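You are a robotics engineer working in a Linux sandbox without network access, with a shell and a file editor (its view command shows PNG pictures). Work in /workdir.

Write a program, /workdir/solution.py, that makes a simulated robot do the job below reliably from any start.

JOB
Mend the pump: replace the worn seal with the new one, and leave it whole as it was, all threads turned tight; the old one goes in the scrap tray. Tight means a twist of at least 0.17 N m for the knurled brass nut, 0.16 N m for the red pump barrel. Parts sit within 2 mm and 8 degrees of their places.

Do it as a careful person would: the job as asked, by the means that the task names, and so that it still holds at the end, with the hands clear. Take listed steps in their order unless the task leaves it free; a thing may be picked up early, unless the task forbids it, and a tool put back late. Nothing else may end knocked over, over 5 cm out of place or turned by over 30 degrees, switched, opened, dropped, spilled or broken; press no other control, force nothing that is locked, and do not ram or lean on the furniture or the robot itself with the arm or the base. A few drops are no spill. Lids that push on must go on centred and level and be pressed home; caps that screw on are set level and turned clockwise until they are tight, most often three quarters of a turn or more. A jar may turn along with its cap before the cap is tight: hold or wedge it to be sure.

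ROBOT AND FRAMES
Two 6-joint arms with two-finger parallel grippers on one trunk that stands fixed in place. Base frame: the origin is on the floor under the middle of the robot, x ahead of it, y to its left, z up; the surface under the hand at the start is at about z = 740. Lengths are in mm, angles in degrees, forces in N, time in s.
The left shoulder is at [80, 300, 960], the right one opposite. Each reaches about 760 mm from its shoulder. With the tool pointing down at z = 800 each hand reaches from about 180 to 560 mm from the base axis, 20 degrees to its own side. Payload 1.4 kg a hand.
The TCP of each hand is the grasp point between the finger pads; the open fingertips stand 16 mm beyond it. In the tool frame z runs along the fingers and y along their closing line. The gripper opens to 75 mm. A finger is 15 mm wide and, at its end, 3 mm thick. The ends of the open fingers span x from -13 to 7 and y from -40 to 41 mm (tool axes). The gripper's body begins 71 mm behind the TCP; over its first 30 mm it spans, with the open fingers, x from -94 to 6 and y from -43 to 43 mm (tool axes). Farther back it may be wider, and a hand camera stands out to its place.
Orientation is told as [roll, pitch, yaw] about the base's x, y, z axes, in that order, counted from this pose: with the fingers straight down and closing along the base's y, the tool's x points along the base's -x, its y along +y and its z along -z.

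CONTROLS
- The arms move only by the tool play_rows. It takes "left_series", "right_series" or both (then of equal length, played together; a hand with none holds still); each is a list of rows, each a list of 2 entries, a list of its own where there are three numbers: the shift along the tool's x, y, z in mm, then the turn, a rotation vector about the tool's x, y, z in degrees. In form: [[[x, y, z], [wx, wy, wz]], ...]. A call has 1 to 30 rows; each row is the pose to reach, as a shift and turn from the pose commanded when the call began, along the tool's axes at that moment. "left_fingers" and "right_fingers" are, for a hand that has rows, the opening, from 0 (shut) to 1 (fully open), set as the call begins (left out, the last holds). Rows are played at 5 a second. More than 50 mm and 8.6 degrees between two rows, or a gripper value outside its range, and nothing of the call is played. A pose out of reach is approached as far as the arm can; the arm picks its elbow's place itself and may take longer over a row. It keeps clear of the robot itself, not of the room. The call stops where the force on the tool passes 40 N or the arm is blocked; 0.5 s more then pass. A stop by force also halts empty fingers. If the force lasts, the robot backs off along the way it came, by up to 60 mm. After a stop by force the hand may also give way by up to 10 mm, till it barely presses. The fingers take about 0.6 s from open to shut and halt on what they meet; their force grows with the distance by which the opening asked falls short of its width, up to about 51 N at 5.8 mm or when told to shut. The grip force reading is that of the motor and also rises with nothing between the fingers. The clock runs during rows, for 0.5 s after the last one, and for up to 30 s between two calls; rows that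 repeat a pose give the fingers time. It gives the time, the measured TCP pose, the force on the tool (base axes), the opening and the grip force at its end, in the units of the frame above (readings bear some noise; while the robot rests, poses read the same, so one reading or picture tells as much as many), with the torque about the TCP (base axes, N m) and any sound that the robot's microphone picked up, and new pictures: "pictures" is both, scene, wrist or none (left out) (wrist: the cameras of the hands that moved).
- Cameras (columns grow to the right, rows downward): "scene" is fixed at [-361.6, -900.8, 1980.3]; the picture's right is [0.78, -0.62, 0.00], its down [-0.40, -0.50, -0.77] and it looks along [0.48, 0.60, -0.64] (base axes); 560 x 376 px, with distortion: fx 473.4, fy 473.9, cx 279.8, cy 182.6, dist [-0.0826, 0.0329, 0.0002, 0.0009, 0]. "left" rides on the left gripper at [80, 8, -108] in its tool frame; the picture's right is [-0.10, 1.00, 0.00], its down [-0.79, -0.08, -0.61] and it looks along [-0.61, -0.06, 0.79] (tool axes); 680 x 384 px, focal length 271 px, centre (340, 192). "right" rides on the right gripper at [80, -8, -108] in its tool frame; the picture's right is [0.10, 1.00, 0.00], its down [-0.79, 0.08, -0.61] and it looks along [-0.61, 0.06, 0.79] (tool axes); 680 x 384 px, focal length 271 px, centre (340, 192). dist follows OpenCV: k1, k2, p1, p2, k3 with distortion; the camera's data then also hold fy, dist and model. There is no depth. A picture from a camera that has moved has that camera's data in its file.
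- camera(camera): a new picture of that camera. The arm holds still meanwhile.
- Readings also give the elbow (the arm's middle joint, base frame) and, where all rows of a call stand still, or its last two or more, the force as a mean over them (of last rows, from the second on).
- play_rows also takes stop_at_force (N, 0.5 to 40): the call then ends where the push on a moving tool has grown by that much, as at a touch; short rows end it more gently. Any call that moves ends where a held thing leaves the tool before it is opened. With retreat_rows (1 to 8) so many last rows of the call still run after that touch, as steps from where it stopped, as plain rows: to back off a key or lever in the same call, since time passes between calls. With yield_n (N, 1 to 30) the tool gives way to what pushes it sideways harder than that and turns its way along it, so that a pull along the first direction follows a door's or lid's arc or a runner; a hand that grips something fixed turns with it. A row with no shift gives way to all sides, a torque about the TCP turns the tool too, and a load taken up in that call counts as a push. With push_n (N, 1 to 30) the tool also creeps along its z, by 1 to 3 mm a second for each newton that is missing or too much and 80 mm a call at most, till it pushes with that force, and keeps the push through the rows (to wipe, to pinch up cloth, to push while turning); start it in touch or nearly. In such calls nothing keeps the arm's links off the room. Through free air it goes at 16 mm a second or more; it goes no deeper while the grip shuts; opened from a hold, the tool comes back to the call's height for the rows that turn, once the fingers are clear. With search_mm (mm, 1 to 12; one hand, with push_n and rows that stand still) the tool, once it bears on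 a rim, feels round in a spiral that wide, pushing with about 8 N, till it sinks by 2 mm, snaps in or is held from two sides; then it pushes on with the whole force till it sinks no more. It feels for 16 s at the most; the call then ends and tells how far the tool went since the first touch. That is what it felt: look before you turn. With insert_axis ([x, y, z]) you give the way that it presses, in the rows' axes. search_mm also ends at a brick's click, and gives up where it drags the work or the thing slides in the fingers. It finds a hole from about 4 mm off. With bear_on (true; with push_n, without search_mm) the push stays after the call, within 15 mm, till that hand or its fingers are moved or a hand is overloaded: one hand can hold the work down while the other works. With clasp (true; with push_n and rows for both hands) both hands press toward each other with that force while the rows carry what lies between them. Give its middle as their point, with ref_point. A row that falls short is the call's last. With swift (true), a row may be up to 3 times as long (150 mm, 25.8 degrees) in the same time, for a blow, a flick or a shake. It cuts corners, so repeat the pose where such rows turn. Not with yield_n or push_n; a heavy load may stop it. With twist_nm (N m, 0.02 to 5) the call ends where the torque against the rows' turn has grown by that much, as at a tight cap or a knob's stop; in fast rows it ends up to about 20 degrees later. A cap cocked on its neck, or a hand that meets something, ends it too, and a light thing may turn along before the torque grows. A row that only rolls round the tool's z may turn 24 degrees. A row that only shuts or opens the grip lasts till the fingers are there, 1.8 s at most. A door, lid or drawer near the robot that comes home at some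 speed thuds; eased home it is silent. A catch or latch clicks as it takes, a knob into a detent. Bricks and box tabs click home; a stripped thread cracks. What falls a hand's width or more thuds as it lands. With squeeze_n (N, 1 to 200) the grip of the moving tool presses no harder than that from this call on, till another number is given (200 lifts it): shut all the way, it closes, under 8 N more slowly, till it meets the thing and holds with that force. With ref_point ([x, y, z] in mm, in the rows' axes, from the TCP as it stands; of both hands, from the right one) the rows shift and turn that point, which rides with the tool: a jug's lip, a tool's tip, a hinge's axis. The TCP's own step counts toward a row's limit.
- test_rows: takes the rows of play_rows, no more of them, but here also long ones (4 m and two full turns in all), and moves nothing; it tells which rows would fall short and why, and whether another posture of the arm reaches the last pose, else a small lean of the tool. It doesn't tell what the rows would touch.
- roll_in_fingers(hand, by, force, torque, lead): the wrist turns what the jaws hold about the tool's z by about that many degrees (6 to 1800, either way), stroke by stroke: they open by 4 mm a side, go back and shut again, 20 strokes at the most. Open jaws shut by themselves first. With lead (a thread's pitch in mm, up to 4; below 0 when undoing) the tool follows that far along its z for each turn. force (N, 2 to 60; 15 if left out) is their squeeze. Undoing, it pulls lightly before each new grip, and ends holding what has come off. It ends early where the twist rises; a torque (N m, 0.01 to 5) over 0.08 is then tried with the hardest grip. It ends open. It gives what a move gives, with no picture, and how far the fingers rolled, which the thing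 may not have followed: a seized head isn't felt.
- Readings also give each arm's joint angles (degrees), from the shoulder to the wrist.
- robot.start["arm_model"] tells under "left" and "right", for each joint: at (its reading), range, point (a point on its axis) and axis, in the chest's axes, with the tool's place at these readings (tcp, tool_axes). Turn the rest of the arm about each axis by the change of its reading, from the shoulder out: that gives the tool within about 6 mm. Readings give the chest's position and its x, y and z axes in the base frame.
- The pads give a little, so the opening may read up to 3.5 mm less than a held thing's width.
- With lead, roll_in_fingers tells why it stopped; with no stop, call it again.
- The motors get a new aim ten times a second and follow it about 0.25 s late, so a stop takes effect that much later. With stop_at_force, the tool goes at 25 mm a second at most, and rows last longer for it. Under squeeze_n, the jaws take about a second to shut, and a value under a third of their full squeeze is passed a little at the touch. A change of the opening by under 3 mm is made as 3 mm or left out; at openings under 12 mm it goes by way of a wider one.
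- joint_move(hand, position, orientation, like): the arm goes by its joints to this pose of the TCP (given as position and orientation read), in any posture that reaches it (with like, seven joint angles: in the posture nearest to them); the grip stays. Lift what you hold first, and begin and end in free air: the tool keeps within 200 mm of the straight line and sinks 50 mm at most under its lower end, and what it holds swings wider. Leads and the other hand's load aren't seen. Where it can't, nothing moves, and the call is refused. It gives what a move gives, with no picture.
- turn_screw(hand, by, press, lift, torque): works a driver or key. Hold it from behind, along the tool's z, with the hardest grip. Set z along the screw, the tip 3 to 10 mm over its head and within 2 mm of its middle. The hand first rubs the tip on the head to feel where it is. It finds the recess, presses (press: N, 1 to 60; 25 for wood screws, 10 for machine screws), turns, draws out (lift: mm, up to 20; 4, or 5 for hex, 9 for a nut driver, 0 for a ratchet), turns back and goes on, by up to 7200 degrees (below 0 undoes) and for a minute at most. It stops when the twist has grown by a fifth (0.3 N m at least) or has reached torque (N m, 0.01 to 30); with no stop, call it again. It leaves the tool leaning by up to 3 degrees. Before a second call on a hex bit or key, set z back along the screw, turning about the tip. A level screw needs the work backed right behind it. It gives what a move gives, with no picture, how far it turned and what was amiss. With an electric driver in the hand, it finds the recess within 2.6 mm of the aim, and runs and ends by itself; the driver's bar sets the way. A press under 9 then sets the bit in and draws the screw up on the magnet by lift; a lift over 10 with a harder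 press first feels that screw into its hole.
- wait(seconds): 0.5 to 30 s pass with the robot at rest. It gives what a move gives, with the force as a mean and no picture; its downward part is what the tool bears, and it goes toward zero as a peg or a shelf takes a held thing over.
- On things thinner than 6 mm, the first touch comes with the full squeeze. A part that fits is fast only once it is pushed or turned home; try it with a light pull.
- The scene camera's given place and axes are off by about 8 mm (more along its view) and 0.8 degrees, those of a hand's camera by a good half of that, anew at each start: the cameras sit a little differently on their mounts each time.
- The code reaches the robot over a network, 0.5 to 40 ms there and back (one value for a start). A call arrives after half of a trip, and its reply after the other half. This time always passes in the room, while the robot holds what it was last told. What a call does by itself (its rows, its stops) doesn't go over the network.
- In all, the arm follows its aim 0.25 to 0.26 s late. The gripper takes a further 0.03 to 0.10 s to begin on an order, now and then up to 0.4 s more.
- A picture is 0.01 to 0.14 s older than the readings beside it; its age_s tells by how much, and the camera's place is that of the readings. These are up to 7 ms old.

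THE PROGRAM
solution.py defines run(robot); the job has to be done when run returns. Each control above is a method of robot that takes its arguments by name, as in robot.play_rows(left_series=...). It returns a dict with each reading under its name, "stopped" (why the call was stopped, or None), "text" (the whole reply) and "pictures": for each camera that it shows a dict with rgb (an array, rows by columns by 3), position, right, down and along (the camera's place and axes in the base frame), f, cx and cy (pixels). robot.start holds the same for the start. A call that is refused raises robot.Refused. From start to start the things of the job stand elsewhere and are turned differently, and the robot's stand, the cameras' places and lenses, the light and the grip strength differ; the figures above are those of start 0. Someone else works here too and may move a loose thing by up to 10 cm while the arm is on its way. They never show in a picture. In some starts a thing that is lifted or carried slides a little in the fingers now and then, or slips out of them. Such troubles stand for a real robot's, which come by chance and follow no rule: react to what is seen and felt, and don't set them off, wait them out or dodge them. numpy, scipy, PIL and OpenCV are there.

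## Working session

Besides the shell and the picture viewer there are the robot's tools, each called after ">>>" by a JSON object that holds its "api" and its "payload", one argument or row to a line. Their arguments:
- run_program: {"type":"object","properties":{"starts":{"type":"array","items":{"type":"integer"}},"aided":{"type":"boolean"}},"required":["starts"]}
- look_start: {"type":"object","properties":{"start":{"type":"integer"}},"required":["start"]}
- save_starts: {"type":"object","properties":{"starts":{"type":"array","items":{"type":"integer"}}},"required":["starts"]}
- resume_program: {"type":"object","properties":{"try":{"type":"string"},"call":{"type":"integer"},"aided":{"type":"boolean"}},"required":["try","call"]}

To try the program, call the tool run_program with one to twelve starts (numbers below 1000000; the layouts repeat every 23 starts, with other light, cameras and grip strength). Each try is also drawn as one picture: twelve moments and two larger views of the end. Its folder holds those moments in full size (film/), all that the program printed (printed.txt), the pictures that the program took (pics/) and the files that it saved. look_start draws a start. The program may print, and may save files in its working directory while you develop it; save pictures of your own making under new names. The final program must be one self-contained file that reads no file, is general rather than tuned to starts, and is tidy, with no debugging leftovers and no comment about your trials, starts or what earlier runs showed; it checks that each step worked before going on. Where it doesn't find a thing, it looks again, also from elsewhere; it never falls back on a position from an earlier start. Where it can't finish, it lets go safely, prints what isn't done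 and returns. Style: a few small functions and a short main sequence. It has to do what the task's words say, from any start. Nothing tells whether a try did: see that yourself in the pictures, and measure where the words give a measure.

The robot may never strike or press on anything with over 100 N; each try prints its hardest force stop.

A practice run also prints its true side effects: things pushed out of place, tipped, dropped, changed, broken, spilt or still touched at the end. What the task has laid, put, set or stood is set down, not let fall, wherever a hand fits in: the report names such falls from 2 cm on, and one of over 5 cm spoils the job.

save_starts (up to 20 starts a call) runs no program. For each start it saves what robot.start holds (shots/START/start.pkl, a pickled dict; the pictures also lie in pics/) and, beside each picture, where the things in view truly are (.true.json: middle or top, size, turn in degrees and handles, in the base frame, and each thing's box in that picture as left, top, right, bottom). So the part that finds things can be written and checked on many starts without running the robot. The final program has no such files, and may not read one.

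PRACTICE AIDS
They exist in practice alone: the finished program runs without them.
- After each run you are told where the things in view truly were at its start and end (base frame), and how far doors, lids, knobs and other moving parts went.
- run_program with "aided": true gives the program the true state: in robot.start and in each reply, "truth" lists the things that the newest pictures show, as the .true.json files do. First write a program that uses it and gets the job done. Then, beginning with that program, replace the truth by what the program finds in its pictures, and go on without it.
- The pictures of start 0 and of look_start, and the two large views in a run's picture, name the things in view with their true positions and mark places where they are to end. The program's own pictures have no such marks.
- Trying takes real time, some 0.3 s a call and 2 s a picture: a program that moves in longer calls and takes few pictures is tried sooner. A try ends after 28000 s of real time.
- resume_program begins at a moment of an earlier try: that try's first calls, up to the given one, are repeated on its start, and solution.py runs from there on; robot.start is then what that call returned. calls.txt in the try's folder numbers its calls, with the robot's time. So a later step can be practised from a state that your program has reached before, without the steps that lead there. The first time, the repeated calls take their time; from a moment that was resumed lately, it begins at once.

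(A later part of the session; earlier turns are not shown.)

```bash
cd /workdir/dev; wc -l p1_base.py p2_hand.py p3_job.py; cat p1_base.py
```

```text
  366 p1_base.py
  171 p2_hand.py
  625 p3_job.py
 1162 total
"""Replaces the worn cup seal of a hand pump, guided by the hand cameras."""
from contextlib import suppress
from copy import copy
from dataclasses import dataclass
from itertools import product

import cv2
import numpy as np
from numpy.linalg import norm
from scipy.optimize import least_squares
from scipy.spatial.transform import Rotation

TABLE = 740.0
UP = np.array([0.0, 0.0, 1.0])
DOWN = np.diag([-1.0, 1.0, -1.0])


class Trouble(Exception):
    """A step cannot be completed."""


class Setback(Trouble):
    """A step has gone wrong in a way that another attempt may mend."""


# ---------------------------------------------------------------- geometry

def turn(vector):
    return Rotation.from_rotvec(vector, degrees=True).as_matrix()


def angle(matrix):
    return Rotation.from_matrix(matrix).as_rotvec(degrees=True)


def bearing(vector):
    return np.degrees(np.arctan2(vector[1], vector[0]))


class Pose:
    def __init__(self, p=(0, 0, 0), R=np.eye(3)):
        self.p, self.R = np.array(p, float), R

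    def __matmul__(self, other):
        if isinstance(other, Pose):
            return Pose(self.p + self.R @ other.p, self.R @ other.R)
        return other @ self.R.T + self.p

    def inv(self):
        return Pose(-self.R.T @ self.p, self.R.T)

    def moved(self, shift, rotation=(0, 0, 0)):
        return Pose(self.p + shift, turn(rotation) @ self.R)

    def steps_to(self, other, mm, degrees=7.0):
        shift, rotation = other.p - self.p, angle(other.R @ self.R.T)
        n = int(max(1, np.ceil(norm(shift) / mm), np.ceil(norm(rotation) / degrees)))
        return [self.moved(shift * k / n, rotation * k / n) for k in range(1, n + 1)]


def upright(point, yaw=0.0):
    return Pose(point, turn(UP * yaw))


def grasp(tips, lean):
    """The tool in an upright part's frame, with the fingertips `tips` above the part's foot."""
    R = turn([0, -lean, 0]) @ DOWN
    return Pose(UP * tips - R @ [lean / 6 - 2, 0, 16], R)


def lean_of(hold):
    return -angle(hold.R @ DOWN)[1]


def lathe(*profile, n=48):
    a = np.linspace(0, 2 * np.pi, n, endpoint=False)
    return np.vstack([np.c_[r * np.cos(a), r * np.sin(a), np.full(n, z)] for r, z in profile])


def box(xs, ys, zs):
    return np.stack(np.meshgrid(xs, ys, zs), -1).reshape(-1, 3).astype(float)


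# ---------------------------------------------------------------- the things of the job
# A body is (points of a convex shape, RGB weights that make it brighter than its background, layer);
# it hides the bodies of its own and of lower layers. A mark is (points, the colour to be seen there).

BLUE, BRIGHT, RED, DARK = (-1, 0, 1), (.5, .5, 0), (1, -1.6, 0), (-1, 0, .5)
GREEN, GREY, BRASS, SHADE = (-1, 1, 0), (-.4, 0, 1), (.2, 1, -1.8), (-.5, -.5, 0)


@dataclass(eq=False)
class Thing:
    name: str
    bodies: list
    marks: list
    bulk: list  # upright cylinders to keep clear of: x, y, radius, height


@dataclass(eq=False)
class Part(Thing):
    width: float
    seat: float  # height of its foot in the whole pump
    tips: float  # height of the fingertips above its foot, for carrying
    squeeze: float = 200
    deeper: float = 0  # how much lower they grip it on the rod
    pitch: float = 0
    travel: float = 0  # length of its thread
    rod_lean: float = 15  # of the hand
    leans: tuple = (19, 24, 28, 35)  # for carrying; the larger ones reach farther

    @property
    def rod_hold(self):
        return grasp(self.tips - self.deeper, self.rod_lean)

    def pinched(self, width):
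        """Its bodies between fingers that are so far apart."""
        scale = min(1, (width + .3) / self.width) if self is SEAL else 1
        return [(points * [1, scale, 1], colour, layer) for points, colour, layer in self.bodies]


def spot(colour, radius, z):
    return [(lathe((radius, z), (radius / 2, z), n=5), colour), (lathe((27, z), n=12), 'wood')]


SEAL = Part('new seal', [(lathe((13, 0), (14, 1.5), (14.05, 9.5)), GREEN, 5)], spot('green', 10, 6), [(0, 0, 15, 10)],
            width=28, seat=115, tips=1.4, squeeze=1)
WORN = Part('worn seal', [(lathe((13.9, 1.5), (14.5, 10)), SHADE, 5)], spot('dark', 9, 7), [(0, 0, 15, 10)],
            width=29, seat=115, tips=1)
SPREADER = Part('spreader', [(lathe((11, 0), (11, 16)), GREY, 5), (lathe((3.3, 16), n=16), SHADE, 6)],
                spot('grey', 8, 10), [(0, 0, 11, 16)], width=21, seat=118, tips=10.5, deeper=-1)
NUT = Part('nut', [(lathe((12.5, .7), (12.5, 9)), BRASS, 7), (lathe((3.3, 9), n=16), SHADE, 8)],
           spot('brass', 9, 6), [(0, 0, 13, 9)], width=25, seat=134, tips=1.4, deeper=5.4, pitch=1, travel=6.3)
BARREL = Part('barrel', [(lathe((17.5, 0), (17.5, 13.4)), RED, 10), (lathe((16.6, 13.4), (16.6, 102.4)), RED, 10),
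                         (lathe((18.1, 102.4), (18.1, 119.7), (16.6, 121.2)), DARK, 11),
                         (lathe((8, 121.2), (8, 128)), None, 12)],
              [(lathe((9, 5), (9, 40), (9, 80), n=4), 'red'), (lathe((9, 118), n=4), 'dark'), (lathe((34, 0), n=12), 'wood')],
              [(0, 0, 20, 128)], width=33, seat=50, tips=56, pitch=1.5, travel=4.6, rod_lean=20, leans=(20,))
PUMP = Thing('pump', [(box((-38, 38), (-62.4, 62.4), (1.2, 6.9)), BLUE, 0)]
             + [(lathe((4.35, 6.9), (4.35, 12), n=16) + bolt, BRIGHT, 0) for bolt in box((-28.3, 28.3), (-52.6, 52.6), 0)]
             + [(box(xs, (-23, 23), (7, 41)), None, 1) for xs in ((-27, -16), (16, 27))]
             + [(box((-12, 12), (-45, 45), (10, 35)), None, 1), (lathe((18, 35), (18, 50)), None, 1),
                (lathe((4, 50), (4, 108)), None, 2), (lathe((12.9, 108), (12.9, 114)), None, 2)],
             [(box((-31, 31), (-40, -30, 30, 40), 7), 'blue'), (lathe((8, 65), (8, 100), (8, 135), n=3), 'red'),
              (np.r_[box((-50, 50), (-50, 0, 50), 0), box((-25, 25), (-75, 75), 0)], 'wood')],
             [(0, 0, 20, 145), (0, -25, 30, 42), (0, 25, 30, 42)] + [(x, y, 12, 12) for x in (-28, 28) for y in (-52, 52)])
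STUD = [(lathe((12.9, 114.8)), GREY, 3), (lathe((3.1, 115), (3.1, 138.4), (2.3, 141)), GREY, 4)]
STUD_TOP, NUT_TOP, SEAL_TOP = 141.0, 143.0, 125.0
TRAY = Thing('scrap tray', [(np.vstack([lathe((8, 21.5), n=12) + c for c in box((-29.5, 29.5), (-42, 42), 0)]), BLUE, 0)],
             [(box((-27, 0, 27), (-40, -14, 14, 40), 18), 'grey'),
              (np.r_[box((-58, 58), (-40, 0, 40), 11), box((-25, 25), (-70, 70), 11)], 'wood')],
             [(0, -17, 44, 22), (0, 17, 44, 22)])

TIP = np.array([[6.4, 7.5, -11.2], [6.5, 2.65, 16], [5.7, .15, 16], [-4.65, .1, 16], [-17.1, .1, 1.9], [6.5, .1, -11.2]])
SHANK = np.array([[6.4, 7.5, -11.2], [-17.1, .1, 1.9], [6.5, .1, -11.2], [7, 29, -65], [-60, 0, -46], [7, 0, -65], [-60, 29, -65]])
PALM = [(box((-94, 6), (-60, 60), (-100, -66)), None, 1)]


def placed(bodies, pose):
    return [(pose @ points, colour, layer) for points, colour, layer in bodies]


def fingers(width, sides=(-1, 1)):
    return [((points + [0, width / 2, 0]) * [1, side, 1], colour, layer)
            for points, colour, layer in ((TIP, DARK, 0), (SHANK, None, 1)) for side in sides]


def envelope(width):
    """Points on the underside of the fingers, the gripper's body and its camera."""
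    across = np.linspace(-1, 1, 6)
    return np.r_[box((-5, 6), (-width / 2 - 3, width / 2 + 3), 16), box((-25, -10, 6), across * (width / 2 + 9), -10),
                 box(np.linspace(-60, 6, 4), across * (width / 2 + 20), -45),
                 box(np.linspace(-94, 6, 6), across * 55, -71), box((30, 60, 80, 100), (-12, 8, 28), -92)]


# ---------------------------------------------------------------- seeing

def best(fits):
    return max(fits, key=lambda fit: fit[1])


class View:
    """A white-balanced picture, the pose of its camera, and the regions that the hand hides."""

    def __init__(self, picture, gain, camera):
        self.rgb, self.camera = picture['rgb'] * np.float32(gain), camera
        self.f, self.centre = picture['f'], np.array([picture['cx'], picture['cy']]) - .5
        self.masks, self.load, self.colours = [], [], None

    def seen_from(self, camera):
        view = copy(self)
        view.camera = camera
        return view

    def pixels(self, points):
        return self.f * points[..., :2] / np.maximum(points[..., 2:], 1) + self.centre

    def hull(self, points):
        return cv2.convexHull(self.pixels(points).astype(np.float32))

    def hulls(self, bodies, pose):
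        return [self.hull(self.camera.inv() @ pose @ points) for points, _, _ in bodies]

    def classify(self):
        rgb = cv2.GaussianBlur(self.rgb, (0, 0), .8)
        r, g, b = np.log(rgb + 4).transpose(2, 0, 1)
        r, b, light = r - g, b - g, rgb.mean(2)
        seen = np.pad(np.ones(np.array(light.shape) - 2, np.uint8), 1)
        for hull in self.masks + self.load:
            cv2.fillConvexPoly(seen, np.int32(hull), 0)
        colours = dict(wood=(abs(r - .28) < .09) & (abs(b + .42) < .12) & (light > 50), green=(r < -.3) & (b < -.35),
                       brass=(abs(r - .45) < .35) & (b < -.9), red=r > .95, blue=(r < .03) & (b > -.1),
                       grey=(abs(r - .1) < .1) & (b > -.3) & (light > 55), dark=(abs(r - .3) < .3) & (light < 65))
        return {name: pixels & (seen > 0) for name, pixels in colours.items()}

    def shows(self, colour, points):
        self.colours = self.colours or self.classify()
        image = self.colours[colour]
        uv = np.clip(np.round(self.pixels(self.camera.inv() @ points)), 0, np.array(image.shape[::-1]) - 1).astype(int)
        return image[uv[..., 1], uv[..., 0]]

    def search(self, marks, places):
        """Pose and score of the place where the picture best shows the marks' colours."""
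        found = None, 0
        for yaw in range(-90, 90, 10):
            left, score = places, np.ones(len(places))
            for points, colour in marks:
                score = score * self.shows(colour, left[:, None] + upright((0, 0, 0), yaw) @ points).mean(1)
                left, score = left[score > .15], score[score > .15]
            if len(left) and score.max() > found[1]:
                top = left[np.argmax(score)]
                found = upright(left[(score > .9 * score.max()) & (norm(left - top, axis=1) < 20)].mean(0), yaw), score.max()
        return found

    def outline(self, bodies, pose, step=2.5):
        """Visible outline samples of each body: its contrast image, model points, outward normals."""
        seen = [pose @ points for points, _, _ in bodies]
        hulls = [self.hull(points) for points in seen]
        for k, (points, colour, layer) in enumerate(bodies):
            if colour is None:
                continue
            uv = self.pixels(seen[k])
            i = cv2.convexHull(uv.astype(np.float32), returnPoints=False).ravel()
            j = np.roll(i, -1)
            side = uv[j] - uv[i]
            length = norm(side, axis=1)
            ends = np.r_[0, np.cumsum(length)]
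            s = np.arange(step / 2, ends[-1], max(step, ends[-1] / 400))
            e = np.searchsorted(ends, s) - 1
            t = ((s - ends[e]) / length[e])[:, None]
            model = points[i[e]] * (1 - t) + points[j[e]] * t
            normal = np.c_[side[e, 1], -side[e, 0]] / length[e, None]
            uv = self.pixels(pose @ model)
            free = np.all((uv > 3) & (uv < np.array(self.rgb.shape[1::-1]) - 4), axis=1)
            before = [hulls[m] for m, body in enumerate(bodies) if m != k and body[2] >= max(layer, 1)]
            for hull in self.masks + self.load + before:
                free &= np.array([cv2.pointPolygonTest(hull, point, True) < -2 for point in uv.tolist()], bool)
            if free.sum() > 1:
                yield self.rgb @ np.float32(colour), model[free], normal[free]

    @staticmethod
    def edges(image, uv, normal, reach):
        """The steepest fall of the image along each normal, and whether it is a clear edge."""
        s = np.arange(-reach - 1.5, reach + 1.6, .5)
        profile = 0
        for along in (-1, 0, 1):
            at = np.float32((uv + along * normal[:, ::-1] * [-1, 1])[:, None] + s[:, None] * normal[:, None])
            profile = profile + cv2.remap(image, at, None, cv2.INTER_LINEAR, borderMode=cv2.BORDER_REPLICATE) / 3
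        fall = (profile[:, :-4] + profile[:, 1:-3] - profile[:, 3:-1] - profile[:, 4:]) / 2
        s = s[2:-2]
        k = 1 + np.argmax((fall * np.exp(-.5 * (s / reach) ** 2))[:, 1:-1], axis=1)
        a, b, c = (fall[np.arange(len(k)), k + d] for d in (-1, 0, 1))
        offset = s[k] + .5 * np.clip((a - c) / np.minimum(2 * (a - 2 * b + c), -1e-6), -1, 1)
        return uv + offset[:, None] * normal, b > max(2, .3 * np.median(b))

    def best_shift(self, bodies, pose, span):
        score = np.zeros((2 * span + 1, 2 * span + 1))
        score[span, span] = 1
        for image, model, normal in self.outline(bodies, pose, 4):
            image = cv2.GaussianBlur(image, (0, 0), 1.5)
            gx, gy = (np.pad(cv2.Sobel(image, -1, *d) / 8, span) for d in ((1, 0), (0, 1)))
            for (u, v), n in zip(np.round(self.pixels(pose @ model)).astype(int), normal):
                window = np.s_[v:v + 2 * span + 1, u:u + 2 * span + 1]
                score += np.clip(-gx[window] * n[0] - gy[window] * n[1], -3, 6)
        return np.array(np.unravel_index(np.argmax(score), score.shape)[::-1]) - span

    def planes(self, bodies, pose, reach):
        """For each outline sample: its model point, the plane of the edge near it (scaled to pixels), and its clarity."""
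        pose = self.camera.inv() @ pose
        for image, model, normal in self.outline(bodies, pose):
            found, clear = self.edges(image, self.pixels(pose @ model), normal, reach)
            across = np.c_[normal * self.f, ((self.centre - found) * normal).sum(1)] / (pose @ model)[:, 2:] @ self.camera.R.T
            yield model, across, across @ self.camera.p, clear

    def fit(self, bodies, guess, mm, degrees, span, *others):
        """The pose near the guess where the bodies' outline meets the edges, and the share that does."""
        spread = np.r_[np.broadcast_to(mm, 3), np.broadcast_to(degrees, 3)]
        pose = lambda d: guess.moved(d[:3], d[3:])
        soft = lambda e: np.sign(e) * np.sqrt(np.log1p(e * e))
        seen = self.camera.inv() @ guess
        shift = self.best_shift(bodies, seen, span) * (seen @ bodies[0][0])[:, 2].mean() / self.f
        d = np.r_[self.camera.R[:, :2] @ shift, 0, 0, 0]
        for reach in (6, 4, 2.5, 2):
            samples = [sample for view in (self, *others) for sample in view.planes(bodies, pose(d), reach)]
            if not samples:
                return guess, 0.0
            model, across, offset, clear = map(np.concatenate, zip(*samples))
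            miss = lambda d: ((pose(d) @ model * across).sum(1) - offset)[clear]
            d = least_squares(lambda d: np.r_[soft(miss(d) * 5 / reach), d / spread], d).x
        return pose(d), np.sum(abs(miss(d)) < .7) / len(model)


# ---------------------------------------------------------------- the arm

class Arm:
    """Kinematics of one arm, from the model that the robot gives."""

    def __init__(self, start, side):
        model = start['arm_model'][side]
        self.used = [k for k, axis in enumerate(model['axis']) if any(axis)]
        chest = Pose(start['chest position'], np.array(start['chest axes']).T)
        self.points = chest @ np.array(model['point'])[self.used]
        self.axes = np.array(model['axis'])[self.used] @ chest.R.T
        self.axes /= norm(self.axes, axis=1)[:, None]
        self.rest, self.limits = np.array(model['at'])[self.used], np.array(model['range'])[self.used]
        self.tool = chest @ Pose(model['tcp'], Rotation.from_matrix(np.array(model['tool_axes']).T).as_matrix())

    def forward(self, q):
        """Tool pose and Jacobian."""
        link, points, axes = Pose(), [], []
        for point, axis, R in zip(self.points, self.axes, turn(self.axes * (q - self.rest)[:, None])):
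            points.append(link @ point)
            axes.append(link.R @ axis)
            link = link @ Pose(point - R @ point, R)
        tool = link @ self.tool
        return tool, np.c_[np.radians(np.cross(axes, tool.p - np.array(points))), axes].T

    def solve(self, pose, q, margin=0.0):
        """Joint angles for the pose, or None if it is out of reach."""
        for _ in range(15):
            tool, jacobian = self.forward(q)
            miss = np.r_[pose.p - tool.p, angle(pose.R @ tool.R.T)]
            if norm(miss) < .01:
                return q
            step = np.linalg.lstsq(jacobian, miss, rcond=None)[0]
            q = np.clip(q + step * min(1, 40 / abs(step).max()), *(self.limits + [margin, -margin]).T)
        return None

    def reaches(self, pose):
        q = self.solve(pose, self.rest, 3)
        return q is not None and q[2] < 160

    def outward(self, point):
        return bearing(point - self.points[0])

    def drawn_in(self, pose):
        """The pose, moved towards the shoulder as far as it takes to reach it."""
        inward = turn(UP * self.outward(pose.p)) @ [-1, 0, 0]
        for distance in range(0, 150, 6):
            if self.reaches(pose.moved(inward * distance)):
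                return pose.moved(inward * distance)
        raise Trouble('a pose is out of reach')

    def angles(self, pose, q):
        q = self.solve(pose, q)
        return self.solve(self.drawn_in(pose), self.rest, 3) if q is None else q
```

```bash
cd /workdir/dev; cat p2_hand.py
```

```text
class Hand:
    """One hand. Poses are true ones; `error` and `twist` tell them from what the motors read."""

    FRICTION = np.array([.3, .6, .5, .4, .5, .45])
    SOFTNESS = np.degrees(np.degrees(1e-3)) / np.array([80, 80, 80, 10, 10, 10])
    SHIVER = np.array([.6, 2, -1.6, 1.5, 1.5, .8])
    MOST_SAG = np.array([.5, .7, 1.2, 1.8, .7, .7])
    FINE, WRIST = [1, 3, 4], [0, 0, 0, 1, 1, 0]
    WOOD = np.array([150, 112, 72])

    def __init__(self, robot, side):
        self.robot, self.side, self.arm = robot, side, Arm(robot.start, side)
        self.error, self.twist, self.gain = Pose(), Pose(), 1
        self.held = self.hold = None
        self.note(robot.start)
        self.aim, self.goal, self.lead, self.sag = self.read, self.read, np.zeros(6), np.zeros(6)
        picture = robot.start['pictures'][side]
        axes = Rotation.from_matrix(np.array([picture['right'], picture['down'], picture['along']]).T)
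        self.mount = self.read.inv() @ Pose(picture['position'], axes.as_matrix())

    def note(self, reply):
        value = lambda name: np.array(reply[f'{self.side}_{name}'], float)
        self.read = Pose(value('position'), Rotation.from_euler('xyz', value('orientation'), degrees=True).as_matrix() @ DOWN)
        self.width, self.torque, self.q = value('width'), value('torque'), value('joint angles')[self.arm.used]
        self.stopped = reply['stopped']
        if 'commanded pose is now the measured' in reply['text']:
            self.aim, self.goal, self.lead = self.read, self.read, np.zeros(6)

    def as_true(self, pose):
        pose = pose @ self.twist
        return Pose(pose.p + self.error.p, self.error.R @ pose.R)

    def as_read(self, pose):
        return Pose(pose.p - self.error.p, self.error.R.T @ pose.R) @ self.twist.inv()

    @property
    def pose(self):
        return self.as_true(self.read)

    @property
    def part(self):
        return self.pose @ self.hold.inv()

    def correct(self, true):
        read = self.read @ self.twist
        self.error = Pose(true.p - read.p, true.R @ read.R.T)

    def reaches(self, pose):
        return self.arm.reaches(self.as_read(pose))

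    def play(self, aims, opening=None, **options):
        if opening is not None:
            options[self.side + '_fingers'] = min(opening / 75, 1)
        aims = [step for a, b in zip([self.aim, *aims], aims) for step in a.steps_to(b, 48, 8.4)]
        for first in range(0, len(aims), 30):
            rows = [self.aim.inv() @ aim for aim in aims[first:first + 30]]
            options[self.side + '_series'] = [[row.p.tolist(), angle(row.R).tolist()] for row in rows]
            reply = self.robot.play_rows(**options)
            self.aim = aims[first + len(rows) - 1]
            self.note(reply)
            if self.held and (self.width < 8 or 'left the tool' in str(self.stopped)):
                part, self.held = self.held, None
                raise Setback(f'the {part.name} slipped from the fingers')
            if self.stopped:
                break

    def go(self, *poses, mm=25.0, degrees=7.0, push=0.0, **options):
        """Straight moves. Each joint is led by the dead band of its friction, and by what a downward push bends it."""
        path, aims = [self.goal], []
        for pose in poses:
            path += path[-1].steps_to(self.as_read(pose), mm, degrees)
        q = self.arm.angles(self.goal, self.q)
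        for pose in path[1:]:
            before, q = q, self.arm.angles(pose, q)
            self.lead = self.lead + (np.sign(q - before) * self.FRICTION - self.lead) * (1 - np.exp(-abs(q - before) / .3))
            bend = -push * self.leverage(q)[2] * self.SOFTNESS if push else 0
            aims.append(self.arm.forward(q + self.lead + self.sag + bend)[0])
        self.goal = self.arm.forward(q)[0]
        self.play(aims, **options)

    def shiver(self, q, amplitude, free=True):
        """Comes to the joint angles with a fading shiver, which frees joints from their friction; in free air, learns their sag."""
        self.goal, middle = self.arm.forward(q)[0], q + self.lead + self.sag
        self.play([self.arm.forward(middle + amplitude * (1 - k / 12) * (-1) ** k)[0] for k in range(13)])
        miss = free * (self.lead == 0) * (q - self.arm.angles(self.read, self.q))
        self.sag = np.clip(self.sag + .6 * miss, -self.MOST_SAG, self.MOST_SAG)

    def settle(self, pose, within):
        """Fine positioning by all joints; it needs a few millimetres of room all round."""
        pose = self.as_read(pose)
        for _ in range(3):
            if norm(pose.p - self.read.p) > within:
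                self.lead = np.zeros(6)
                self.shiver(self.arm.angles(pose, self.q), self.SHIVER)

    def leverage(self, q):
        """How the held part's foot moves with each joint."""
        tool, jacobian = self.arm.forward(q)
        return jacobian[:3] + np.radians(np.cross(jacobian[3:].T, tool.R @ self.hold.inv().p)).T

    def trim(self, shift, free=True):
        """Moves the held part's foot by a few millimetres: sideways by the wrist, up or down by the shoulder."""
        q = self.arm.angles(self.read, self.q)
        q[self.FINE] += np.linalg.solve(self.leverage(q)[:, self.FINE], shift)
        self.lead = self.FRICTION * [0, -np.sign(shift[2]), 0, 0, 0, 0]
        self.shiver(q, self.SHIVER * self.WRIST, free)

    def sink(self, depth):
        """Lowers the held part by the shoulder alone, so that no other joint jerks, and lets the wrist shiver it in."""
        q, aim = self.arm.angles(self.read, self.q), self.arm.angles(self.aim, self.q)
        self.lead = aim - q - self.sag
        self.lead[1] = max(self.lead[1], self.FRICTION[1])
        q[1] -= depth / self.leverage(q)[2, 1]
        self.play([self.arm.forward(step)[0] for step in np.linspace(aim, q + self.lead + self.sag, 7)[1:]])
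        self.shiver(q, self.SHIVER * self.WRIST, free=False)

    def travel(self, pose, above, opening=None):
        """Up, across at a safe height, and down."""
        points = envelope(75) if self.held is None else np.r_[envelope(75), [self.hold.inv().p]]
        lifted = lambda pose: pose.moved(UP * max(0, TABLE + above - (pose @ points)[:, 2].min()))
        start, end = (self.arm.angles(self.as_read(lifted(end)), self.arm.rest) for end in (self.as_true(self.goal), pose))
        across = [lifted(self.as_true(self.arm.forward(q)[0])) for q in np.linspace(start, end, 5)]
        self.go(lifted(self.as_true(self.goal)))
        self.go(*across, pose, opening=opening)

    def grip(self, part, hold, squeeze):
        """Shuts the fingers and tells whether the part is between them."""
        if squeeze < 8:
            self.play([self.aim] * 2, part.width - 2.6, squeeze_n=200)
        self.play([self.aim], 0, squeeze_n=squeeze)
        if -(18 if part is SEAL else 3.5) < self.width - part.width < 4.5:
            self.held, self.hold = part, hold
        return self.held is not None

    def release(self, opening):
        self.held = None
        self.play([self.aim], opening)

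    def relax(self):
        """Takes the strain off the arm."""
        self.goal, self.lead = self.read, np.zeros(6)
        self.play(self.aim.steps_to(self.arm.forward(self.arm.angles(self.read, self.q) + self.sag)[0], 10))

    def look(self):
        """A new view. It also tells whether the held part has slid in the fingers."""
        view = View(self.robot.camera(camera=self.side)['pictures'][self.side], self.gain, self.pose @ self.mount)
        view.masks = view.hulls(fingers(self.width) + PALM, self.pose)
        if self.held:
            bodies, near = self.held.pinched(self.width), view.seen_from(self.hold @ self.mount)
            if self.held is BARREL:
                found, share = best(near.fit(bodies, Pose(UP * -slide), (2, 1, 2), (2, 3, .01), 14) for slide in (0, 14, 28))
            else:
                found, share = near.fit(bodies, Pose(), (2, .5, 1), (.01, 3, .01), 14)
            if share > .6 and (norm(angle(found.R)) > 6 or self.held is BARREL and norm(found.p) > 3):
                self.hold = found.inv() @ self.hold
            elif share > .6 and norm(found.p) > 1.6:
                self.hold = Pose(-found.p) @ self.hold
            view.load = view.hulls(bodies, self.part)
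        return view

    def calibrate(self):
        """Finds the camera's white balance and its true place on the hand, seeing the fingers before the bare table."""
        self.gain = self.gain * self.WOOD / np.median(self.look().rgb[:110, 200:480], axis=(0, 1))
        view = self.look().seen_from(Pose())
        view.masks = []
        tool, share = best(view.fit(fingers(self.width), self.mount.inv().moved(UP * z), 6, .5, 12) for z in (-8, 0, 8))
        if share > .75:
            self.mount = tool.inv()
        return share > .75
```

```bash
cd /workdir/dev; sed -n 1,420p p3_job.py
```

```text
# ---------------------------------------------------------------- the bench

SIDE_YAW = -5


class Bench:
    """What is where: the pump, the parts on it, and the loose things on the table."""

    OUTLOOKS = [((300, 290, 215), -10, 8), ((330, 130, 235), -25, 15), ((390, -10, 215), -45, 15),
                ((440, 270, 200), -25, 22), ((330, 30, 215), 20, 15), ((420, 330, 200), -75, 15)]
    PLACES = box(np.arange(220, 680, 4), np.arange(-260, 440, 4), TABLE)

    def __init__(self, hand, watcher):
        self.hand, self.watcher = hand, watcher
        self.mounted = {part: part.seat for part in (WORN, SPREADER, NUT, BARREL)}
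        self.poses = {}

    def on_axis(self, z, yaw=SIDE_YAW):
        return upright(self.poses[PUMP].p + UP * z, yaw)

    def off_axis(self, pose):
        return norm((pose.p - self.poses[PUMP].p)[:2])

    def travel(self, pose, opening=None):
        self.hand.travel(pose, 198 if BARREL in self.mounted else 162, opening)

    def pump_bodies(self):
        parts = [body for part, z in self.mounted.items() for body in placed(part.bodies, Pose(UP * z))]
        return PUMP.bodies + STUD + parts

    def anchor(self, view, degrees=3.0, span=22):
        """Corrects the view's camera pose by the pump, and tells whether the pump was seen."""
        seen, share = view.fit(self.pump_bodies(), self.poses[PUMP], 12, degrees, span)
        if share > .5:
            view.camera = self.poses[PUMP] @ seen.inv() @ view.camera
        return share > .5

    def locate(self, degrees=3.0, hand=None):
        """Corrects a hand's pose by the pump, and returns the view that did."""
        hand = hand or self.hand
        for span in (22, 45):
            view = hand.look()
            if self.anchor(view, degrees, span):
                hand.correct(view.camera @ hand.mount.inv())
                return view
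        raise Setback('the pump is not seen')

    def watch(self):
        """Brings the other hand, fingers shut, to where its camera sees the rod from the side."""
        for yaw in range(85, 40, -10):
            post = self.on_axis(195, yaw) @ upright((-275, 0, 0), -30) @ Pose((124, 0, 0)) @ grasp(0, 30)
            if self.watcher.reaches(post):
                break
        self.watcher.go(post, opening=0)
        for _ in range(2):
            self.locate(hand=self.watcher)

    def unwatch(self):
        self.watcher.go(upright((310, -360, TABLE)) @ grasp(200, 0))

    def both_views(self):
        near, side = self.locate(1), self.watcher.look()
        side.masks += side.hulls(fingers(self.hand.width, [-1]) + PALM, self.hand.pose)
        return near, side

    def sight(self):
        """Where the held part's foot is from the foot of the pump, as the two cameras see it."""
        hand, (near, side) = self.hand, self.both_views()
        near.load = []
        tilt = 2 if hand.held is BARREL else .01
        found, share = near.fit(hand.held.pinched(hand.width), hand.part, 3, (tilt, tilt, .01), 0, side)
        if share > .5:
            hand.hold = found.inv() @ hand.pose
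        return hand.part.p - self.poses[PUMP].p

    def gauge(self, part):
        """Notes at what height the part sits on the rod, if it is there, be it askew on its end."""
        views, (points, colour) = self.both_views(), part.marks[0]
        self.mounted.pop(part, None)
        for view in views:
            view.masks += view.hulls(SEAL.bodies, self.on_axis(SEAL.seat)) if part is SPREADER else []
        found, share = best(views[0].fit(part.bodies, self.on_axis(z), (.3, .3, 4), .01, 0, views[1])
                            for z in np.arange(part.seat, STUD_TOP + 1, 4.5))
        if share > .45:
            self.mounted[part] = found.p[2] - TABLE
        elif all(view.shows(colour, self.on_axis(STUD_TOP - 2) @ points).mean() > .4 for view in views):
            self.mounted[part] = STUD_TOP - 2

    def outlooks(self):
        for (x, y, z), yaw, lean in self.OUTLOOKS:
            self.travel(upright((x, y, TABLE), yaw) @ grasp(z, lean), None if self.hand.held else 75)
            yield self.hand.look()

    def find_pump(self):
        hand = self.hand
        for view in self.outlooks():
            guess, score = view.search(PUMP.marks, self.PLACES)
            seen, share = view.fit(self.pump_bodies(), guess, 25, 6, 20) if score > .25 else (None, 0)
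            if share > .6:
                break
        else:
            raise Trouble('the pump is not found')
        self.poses[PUMP] = upright([*seen.p[:2], TABLE], bearing(seen.R[:, 0]))
        hand.correct(self.poses[PUMP] @ seen.inv() @ hand.pose)
        far_read, far_true = hand.read.p, hand.pose.p
        self.travel(self.on_axis(198, hand.arm.outward(seen.p)) @ Pose((-20, 0, 0)) @ grasp(0, 22))
        self.locate()
        slew = bearing(far_read - hand.read.p) - bearing(far_true - hand.pose.p)
        shift = upright(hand.read.p * [1, 1, 0], slew) @ Pose(hand.pose.p * [-1, -1, 0])
        self.poses[PUMP], true = shift @ self.poses[PUMP], shift @ hand.pose
        hand.twist = Pose((-44, 0, 0)) @ upright((0, 0, 0), angle(hand.read.R.T @ true.R)[2]) @ Pose((44, 0, 0))
        hand.correct(true)

    def spot(self, thing, views):
        """Notes where the views show a loose thing, near its last place if it has one, and tells whether they do."""
        near = norm(self.PLACES - self.poses[thing].p, axis=1) < 120 if thing in self.poses else slice(None)
        pose, score = best(view.search(thing.marks, self.PLACES[near]) for view in views)
        if score > .45:
            self.poses[thing] = pose
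        return score > .45

    def survey(self, wanted):
        """Looks over the table, from one outlook after another, until the wanted thing is seen."""
        views = []
        for view in self.outlooks():
            self.anchor(view)
            views.append(view)
            if len(views) > 1 and self.spot(wanted, views):
                break
        else:
            self.poses.pop(wanted, None)
            if not self.spot(wanted, views):
                raise Trouble(f'the {wanted.name} is not found')
        for thing in {TRAY, SEAL} - {wanted, self.hand.held, *self.mounted}:
            self.spot(thing, views)
        return views

    def bulk(self, *others):
        """Middles, radii and heights of all things but those named."""
        rows = np.array([[*(pose @ np.array([x, y, 0]))[:2], radius, height] for thing, pose in self.poses.items()
                         if thing not in others for x, y, radius, height in thing.bulk])
        return rows[:, :2], rows[:, 2], rows[:, 3]

    def approach(self, point, holds, opening, *others):
        """A frame at the point and a hold with which the hand comes down to it unhindered."""
        hand, (middles, radii, heights) = self.hand, self.bulk(*others)

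        def gap(pose):
            points = (pose @ envelope(opening))[:, None]
            return np.maximum(norm(points[..., :2] - middles, axis=2) - radii, points[..., 2] - TABLE - heights).min()

        for rooms in ((35, 22, 12), (4,)):
            for hold, room, yaw in product(holds, rooms, sorted(range(-105, 106, 15), key=abs)):
                frame = upright(point, hand.arm.outward(point) + yaw)
                pose = frame @ hold
                if gap(pose) > room and hand.reaches(pose) and all(
                        gap(hand.arm.drawn_in(pose.moved(UP * z))) > room for z in (60, 110)):
                    return frame, hold
        raise Setback('there is no free way for the hand')

    def free_place(self, part):
        """A bare place on the table, away from other things."""
        views = self.survey(TRAY)
        places = box(np.arange(280, 420, 10), np.arange(-40, 380, 10), TABLE)
        around = places[:, None] + lathe((5, 0), (22, 0), (40, 0), (60, 0), n=12)
        places = places[np.any([view.shows('wood', around) for view in views], axis=0).all(1)]
        if not len(places):
            raise Setback(f'there is no free place for the {part.name}')
        middles, radii, heights = self.bulk(part)
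        room = norm(places[:, None, :2] - middles, axis=2) - radii - .7 * np.maximum(heights, part.bulk[0][3])
        liked = self.poses[PUMP].p + ([-80, 260, 0] if part is BARREL else [-150, 0, 0])
        return places[np.argmax(np.minimum(room.min(1), 50) - .15 * norm(places - liked, axis=1))]

    def recheck(self, thing, close=False):
        """Looks at a loose thing from near by and tells how far it is from where it was thought to be."""
        view, before = self.hand.look(), self.poses[thing]
        seen = close or self.spot(thing, [view])
        if seen:
            pose, share = view.fit(thing.bodies, self.poses[thing], (10, 10, 3), (.7, .7, 5), 30 if thing is TRAY else 12)
            seen = share > .35
            self.poses[thing] = upright(pose.p, bearing(pose.R[:, 0])) if seen else before
        return norm(self.poses[thing].p - before.p) if seen else np.inf


# ---------------------------------------------------------------- at the table

def pick(bench, part):
    """Takes a loose part from the table."""
    hand, opening, lost = bench.hand, part.width + 20, part not in bench.poses
    for _ in range(6):
        if lost:
            bench.survey(part)
        frame, hold = bench.approach(bench.poses[part].p, [grasp(part.tips, lean) for lean in part.leans], opening, part)
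        over = lambda z: Pose(bench.poses[part].p + UP * z, frame.R) @ hold
        bench.travel(over(100 if part is BARREL else 65), opening)
        moved = bench.recheck(part)
        lost = moved == np.inf
        if moved > 25:
            continue
        hand.go(over(18), mm=15)
        if bench.recheck(part, close=True) > 10:
            continue
        hand.settle(over(14 if part.tips < 3 else 0), 2)
        if bench.recheck(part, close=True) > 5:
            continue
        if part.tips < 3:
            hand.go(over(-6), mm=4)
            hand.relax()
        if hand.grip(part, grasp(part.tips, lean_of(frame.inv() @ hand.pose)), part.squeeze):
            hand.go(over(50), mm=12)
            hand.look()
            del bench.poses[part]
            return
        hand.release(opening)
    raise Trouble(f'the {part.name} cannot be taken')


def set_down(bench, frame):
    """Lowers the held part till it or the fingertips bear on what is below, lets go, and sees that it stays."""
    hand, part = bench.hand, bench.hand.held
    over = lambda z: frame.moved(UP * z) @ hand.hold
    bench.travel(over(32))
    hand.look()
    low = max(0, frame.p[2] - (over(0) @ envelope(0))[:, 2].min())
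    hand.go(over(low - 6), mm=4)
    hand.relax()
    hand.release(part.width + (20 if part is BARREL else 12))
    hand.go(over(80 if part is BARREL else 60), mm=12)
    bench.poses[part] = upright(frame.p)
    if bench.recheck(part, close=True) > 20:
        raise Setback(f'the {part.name} is not where it was laid')


def park(bench, place):
    part = bench.hand.held
    set_down(bench, bench.approach(place, [bench.hand.hold], part.width + 20, part)[0])


def scrap(bench):
    """Lays the held seal in the tray."""
    hand, holds, lost = bench.hand, [grasp(WORN.tips, lean) for lean in WORN.leans], TRAY not in bench.poses
    for _ in range(5):
        if lost:
            bench.survey(TRAY)
        frame, hold = bench.approach(bench.poses[TRAY].p + UP * 4, holds, 42, TRAY, WORN)
        bench.travel(frame.moved(UP * 80) @ hold)
        moved = bench.recheck(TRAY)
        if moved < 25:
            return set_down(bench, Pose(bench.poses[TRAY].p + UP * 4, frame.R) @ hold @ hand.hold.inv())
        lost = moved == np.inf
    raise Trouble('the scrap tray is not found')


# ---------------------------------------------------------------- at the pump

TIGHT = .28  # N m, over what the turning hand reads before the part seats


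def foot(bench):
    """Height of the held part's foot above the table."""
    return bench.hand.part.p[2] - TABLE


def slide(bench, z, **options):
    """Moves the held part straight up or down, till its foot is at that height."""
    hand = bench.hand
    goal = hand.as_true(hand.goal)
    hand.go(goal.moved(UP * (TABLE + z - (goal @ hand.hold.inv()).p[2])), **options)


def reach_for(bench, part):
    """Brings the open fingers down round a part on the pump."""
    top = 190 if BARREL in bench.mounted else 154
    bench.travel(bench.on_axis(top + 16 - part.rod_hold.p[2]) @ part.rod_hold, part.width + 24)
    bench.locate()
    bench.hand.go(bench.on_axis(bench.mounted[part] + 2) @ part.rod_hold, mm=12)


def seize(bench, part, yaw=SIDE_YAW):
    """Grips a part on the pump; the open fingers are already near it."""
    hand, z = bench.hand, bench.mounted[part]
    for within in (2.5 if part.pitch else 1, 1, 1, 1):
        bench.locate()
        hand.settle(bench.on_axis(z, yaw) @ part.rod_hold, within)
        if hand.grip(part, part.rod_hold, 200):
            return
        z += 1.5 * np.sign(hand.width - part.width)
        hand.release(part.width + 24)
    raise Setback(f'the {part.name} cannot be gripped')


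def stroke(bench, part, hold):
    """The clockwise and the anticlockwise end of the widest turning stroke, and the thread's advance in it."""
    yaws = bench.hand.arm.outward(bench.poses[PUMP].p) + np.arange(-75, 76, 15)
    yaws = [yaw for yaw in yaws if bench.hand.reaches(bench.on_axis(part.seat + part.travel + 12, yaw) @ hold)]
    if len(yaws) < 4:
        raise Setback('the pump is out of reach')
    return yaws[0], yaws[-1], part.pitch * (yaws[-1] - yaws[0]) / 360


def swing(bench, z, hold, yaw, **options):
    """Turns the hand about the rod."""
    hand = bench.hand
    now = bearing((hand.as_true(hand.goal) @ hold.inv()).R[:, 0])
    yaws = np.linspace(now, yaw, 2 + int(abs(yaw - now) / 16))[1:]
    hand.go(*[bench.on_axis(z, yaw) @ hold for yaw in yaws], degrees=8.2, **options)


def follows(bench, z, lift=15):
    """Whether the gripped part follows a light pull."""
    before = foot(bench)
    slide(bench, z + lift, mm=7)
    if foot(bench) > before + 6:
        return True
    slide(bench, z, mm=7)
    return False


def unscrew(bench, part):
    """Turns the part, stroke by stroke, till it follows a light pull."""
    first, last, advance = stroke(bench, part, part.rod_hold)
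    for done in np.arange(bench.mounted[part] - part.seat + advance, 1.7 * part.travel, advance):
        swing(bench, bench.mounted[part], part.rod_hold, first)
        seize(bench, part, first)
        z = bench.mounted[part] = part.seat + min(done, part.travel)
        late = done > .6 * part.travel
        swing(bench, z, part.rod_hold, last, twist_nm=.4 if late else 2)
        if late and follows(bench, z, 15 if done < 1.2 * part.travel else 30):
            return swing(bench, z + 25, part.rod_hold, SIDE_YAW)
        bench.hand.release(part.width + 24)
    raise Setback(f'the {part.name} does not come loose')


def ease_out(bench):
    """Lifts the spreader to the rod's end; while the worn seal clings to it, it is pressed back and rocked."""
    hand, seat = bench.hand, bench.on_axis(SPREADER.seat - 2)
    bench.watch()
    for tilt in (6, 7, 8, 9):
        slide(bench, STUD_TOP - 2, mm=6)
        bench.gauge(WORN)
        if bench.mounted.get(WORN, np.inf) < foot(bench) - 11:
            return bench.unwatch()
        bench.mounted[WORN] = WORN.seat
        hand.go(seat @ hand.hold, mm=4, push=8)
        hand.go(*[seat.moved(0, (tilt * k, 0, 0)) @ hand.hold for k in (1, 1, -1, -1, 1, 1, -.6, -.6, 0)], push=4)
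    raise Setback('the worn seal clings to the spreader')


def withdraw(bench, part):
    """Lifts the held part clear of the rod."""
    for z in (165, 170, 185, 205):
        slide(bench, z, mm=8)
        if bench.hand.stopped:
            break
        bench.hand.look()
        if foot(bench) > 149:
            bench.mounted.pop(part, None)
            return
    raise Setback(f'the {part.name} does not come off')


def draw_off(bench, part):
    """Frees a part on the pump and takes it off the rod."""
    reach_for(bench, part)
    unscrew(bench, part) if part.pitch else seize(bench, part)
    if part is SPREADER:
        ease_out(bench)
    withdraw(bench, part)


def seal_is_round(hand):
    """The loose seal gives to the lightest grip; it pushes the fingers apart once the rod is in it."""
    return hand.held is SEAL and hand.width > SEAL.width - 1.3


def sits_well(bench):
    """Whether the held part sits in the fingers so that it can be put on the rod."""
    hand = bench.hand
    return (8 < lean_of(hand.hold) < 31 and hand.hold.p[2] < hand.held.tips + 23 and hand.width > hand.held.width - 6
            and not seal_is_round(hand) and hand.reaches(bench.on_axis(162) @ hand.hold))


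def fetch(bench, part):
    """Brings a loose part over the rod; if it sits badly in the fingers, it is set down and taken anew."""
    hand = bench.hand
    for _ in range(4):
        if not hand.held:
            pick(bench, part)
        bench.travel(bench.on_axis(162) @ hand.hold)
        hand.look()
        if sits_well(bench):
            return
        bench.unwatch()
        park(bench, bench.free_place(part))
    raise Trouble(f'the {part.name} does not stay in the fingers')


def centre(bench, top):
    """Trims the held part till it hovers over what reaches up to that height, and tells how high it is over it."""
    hand = bench.hand
    for attempt in range(9):
        offset, arc = bench.sight() - UP * top, hand.leverage(hand.q)[:, 1]
        height, towards = offset[2], lambda z: arc * z / arc[2] - offset
        caught = height < -2.5 or seal_is_round(hand)
        if height < 7 and norm(towards(height)) < (3 if caught else .35 + .1 * attempt):
            return height
        if norm(offset[:2]) > 12:
            break
        hand.trim(towards(height) * [1, 1, 0] if 1.5 < height < 7 else towards(max(4.5, height / 2)), free=height > 1.5)
    return 0


def land(bench, part):
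    """Starts the held part on the rod, and tells whether it sits centred there."""
    hand, (top, deeper) = bench.hand, (SEAL_TOP, 8) if part is BARREL else (STUD_TOP, 2)
    bench.sight()
    hand.go(bench.on_axis(STUD_TOP + 21) @ hand.hold)
    hand.settle(bench.on_axis(STUD_TOP + 16) @ hand.hold, 2.5)
```

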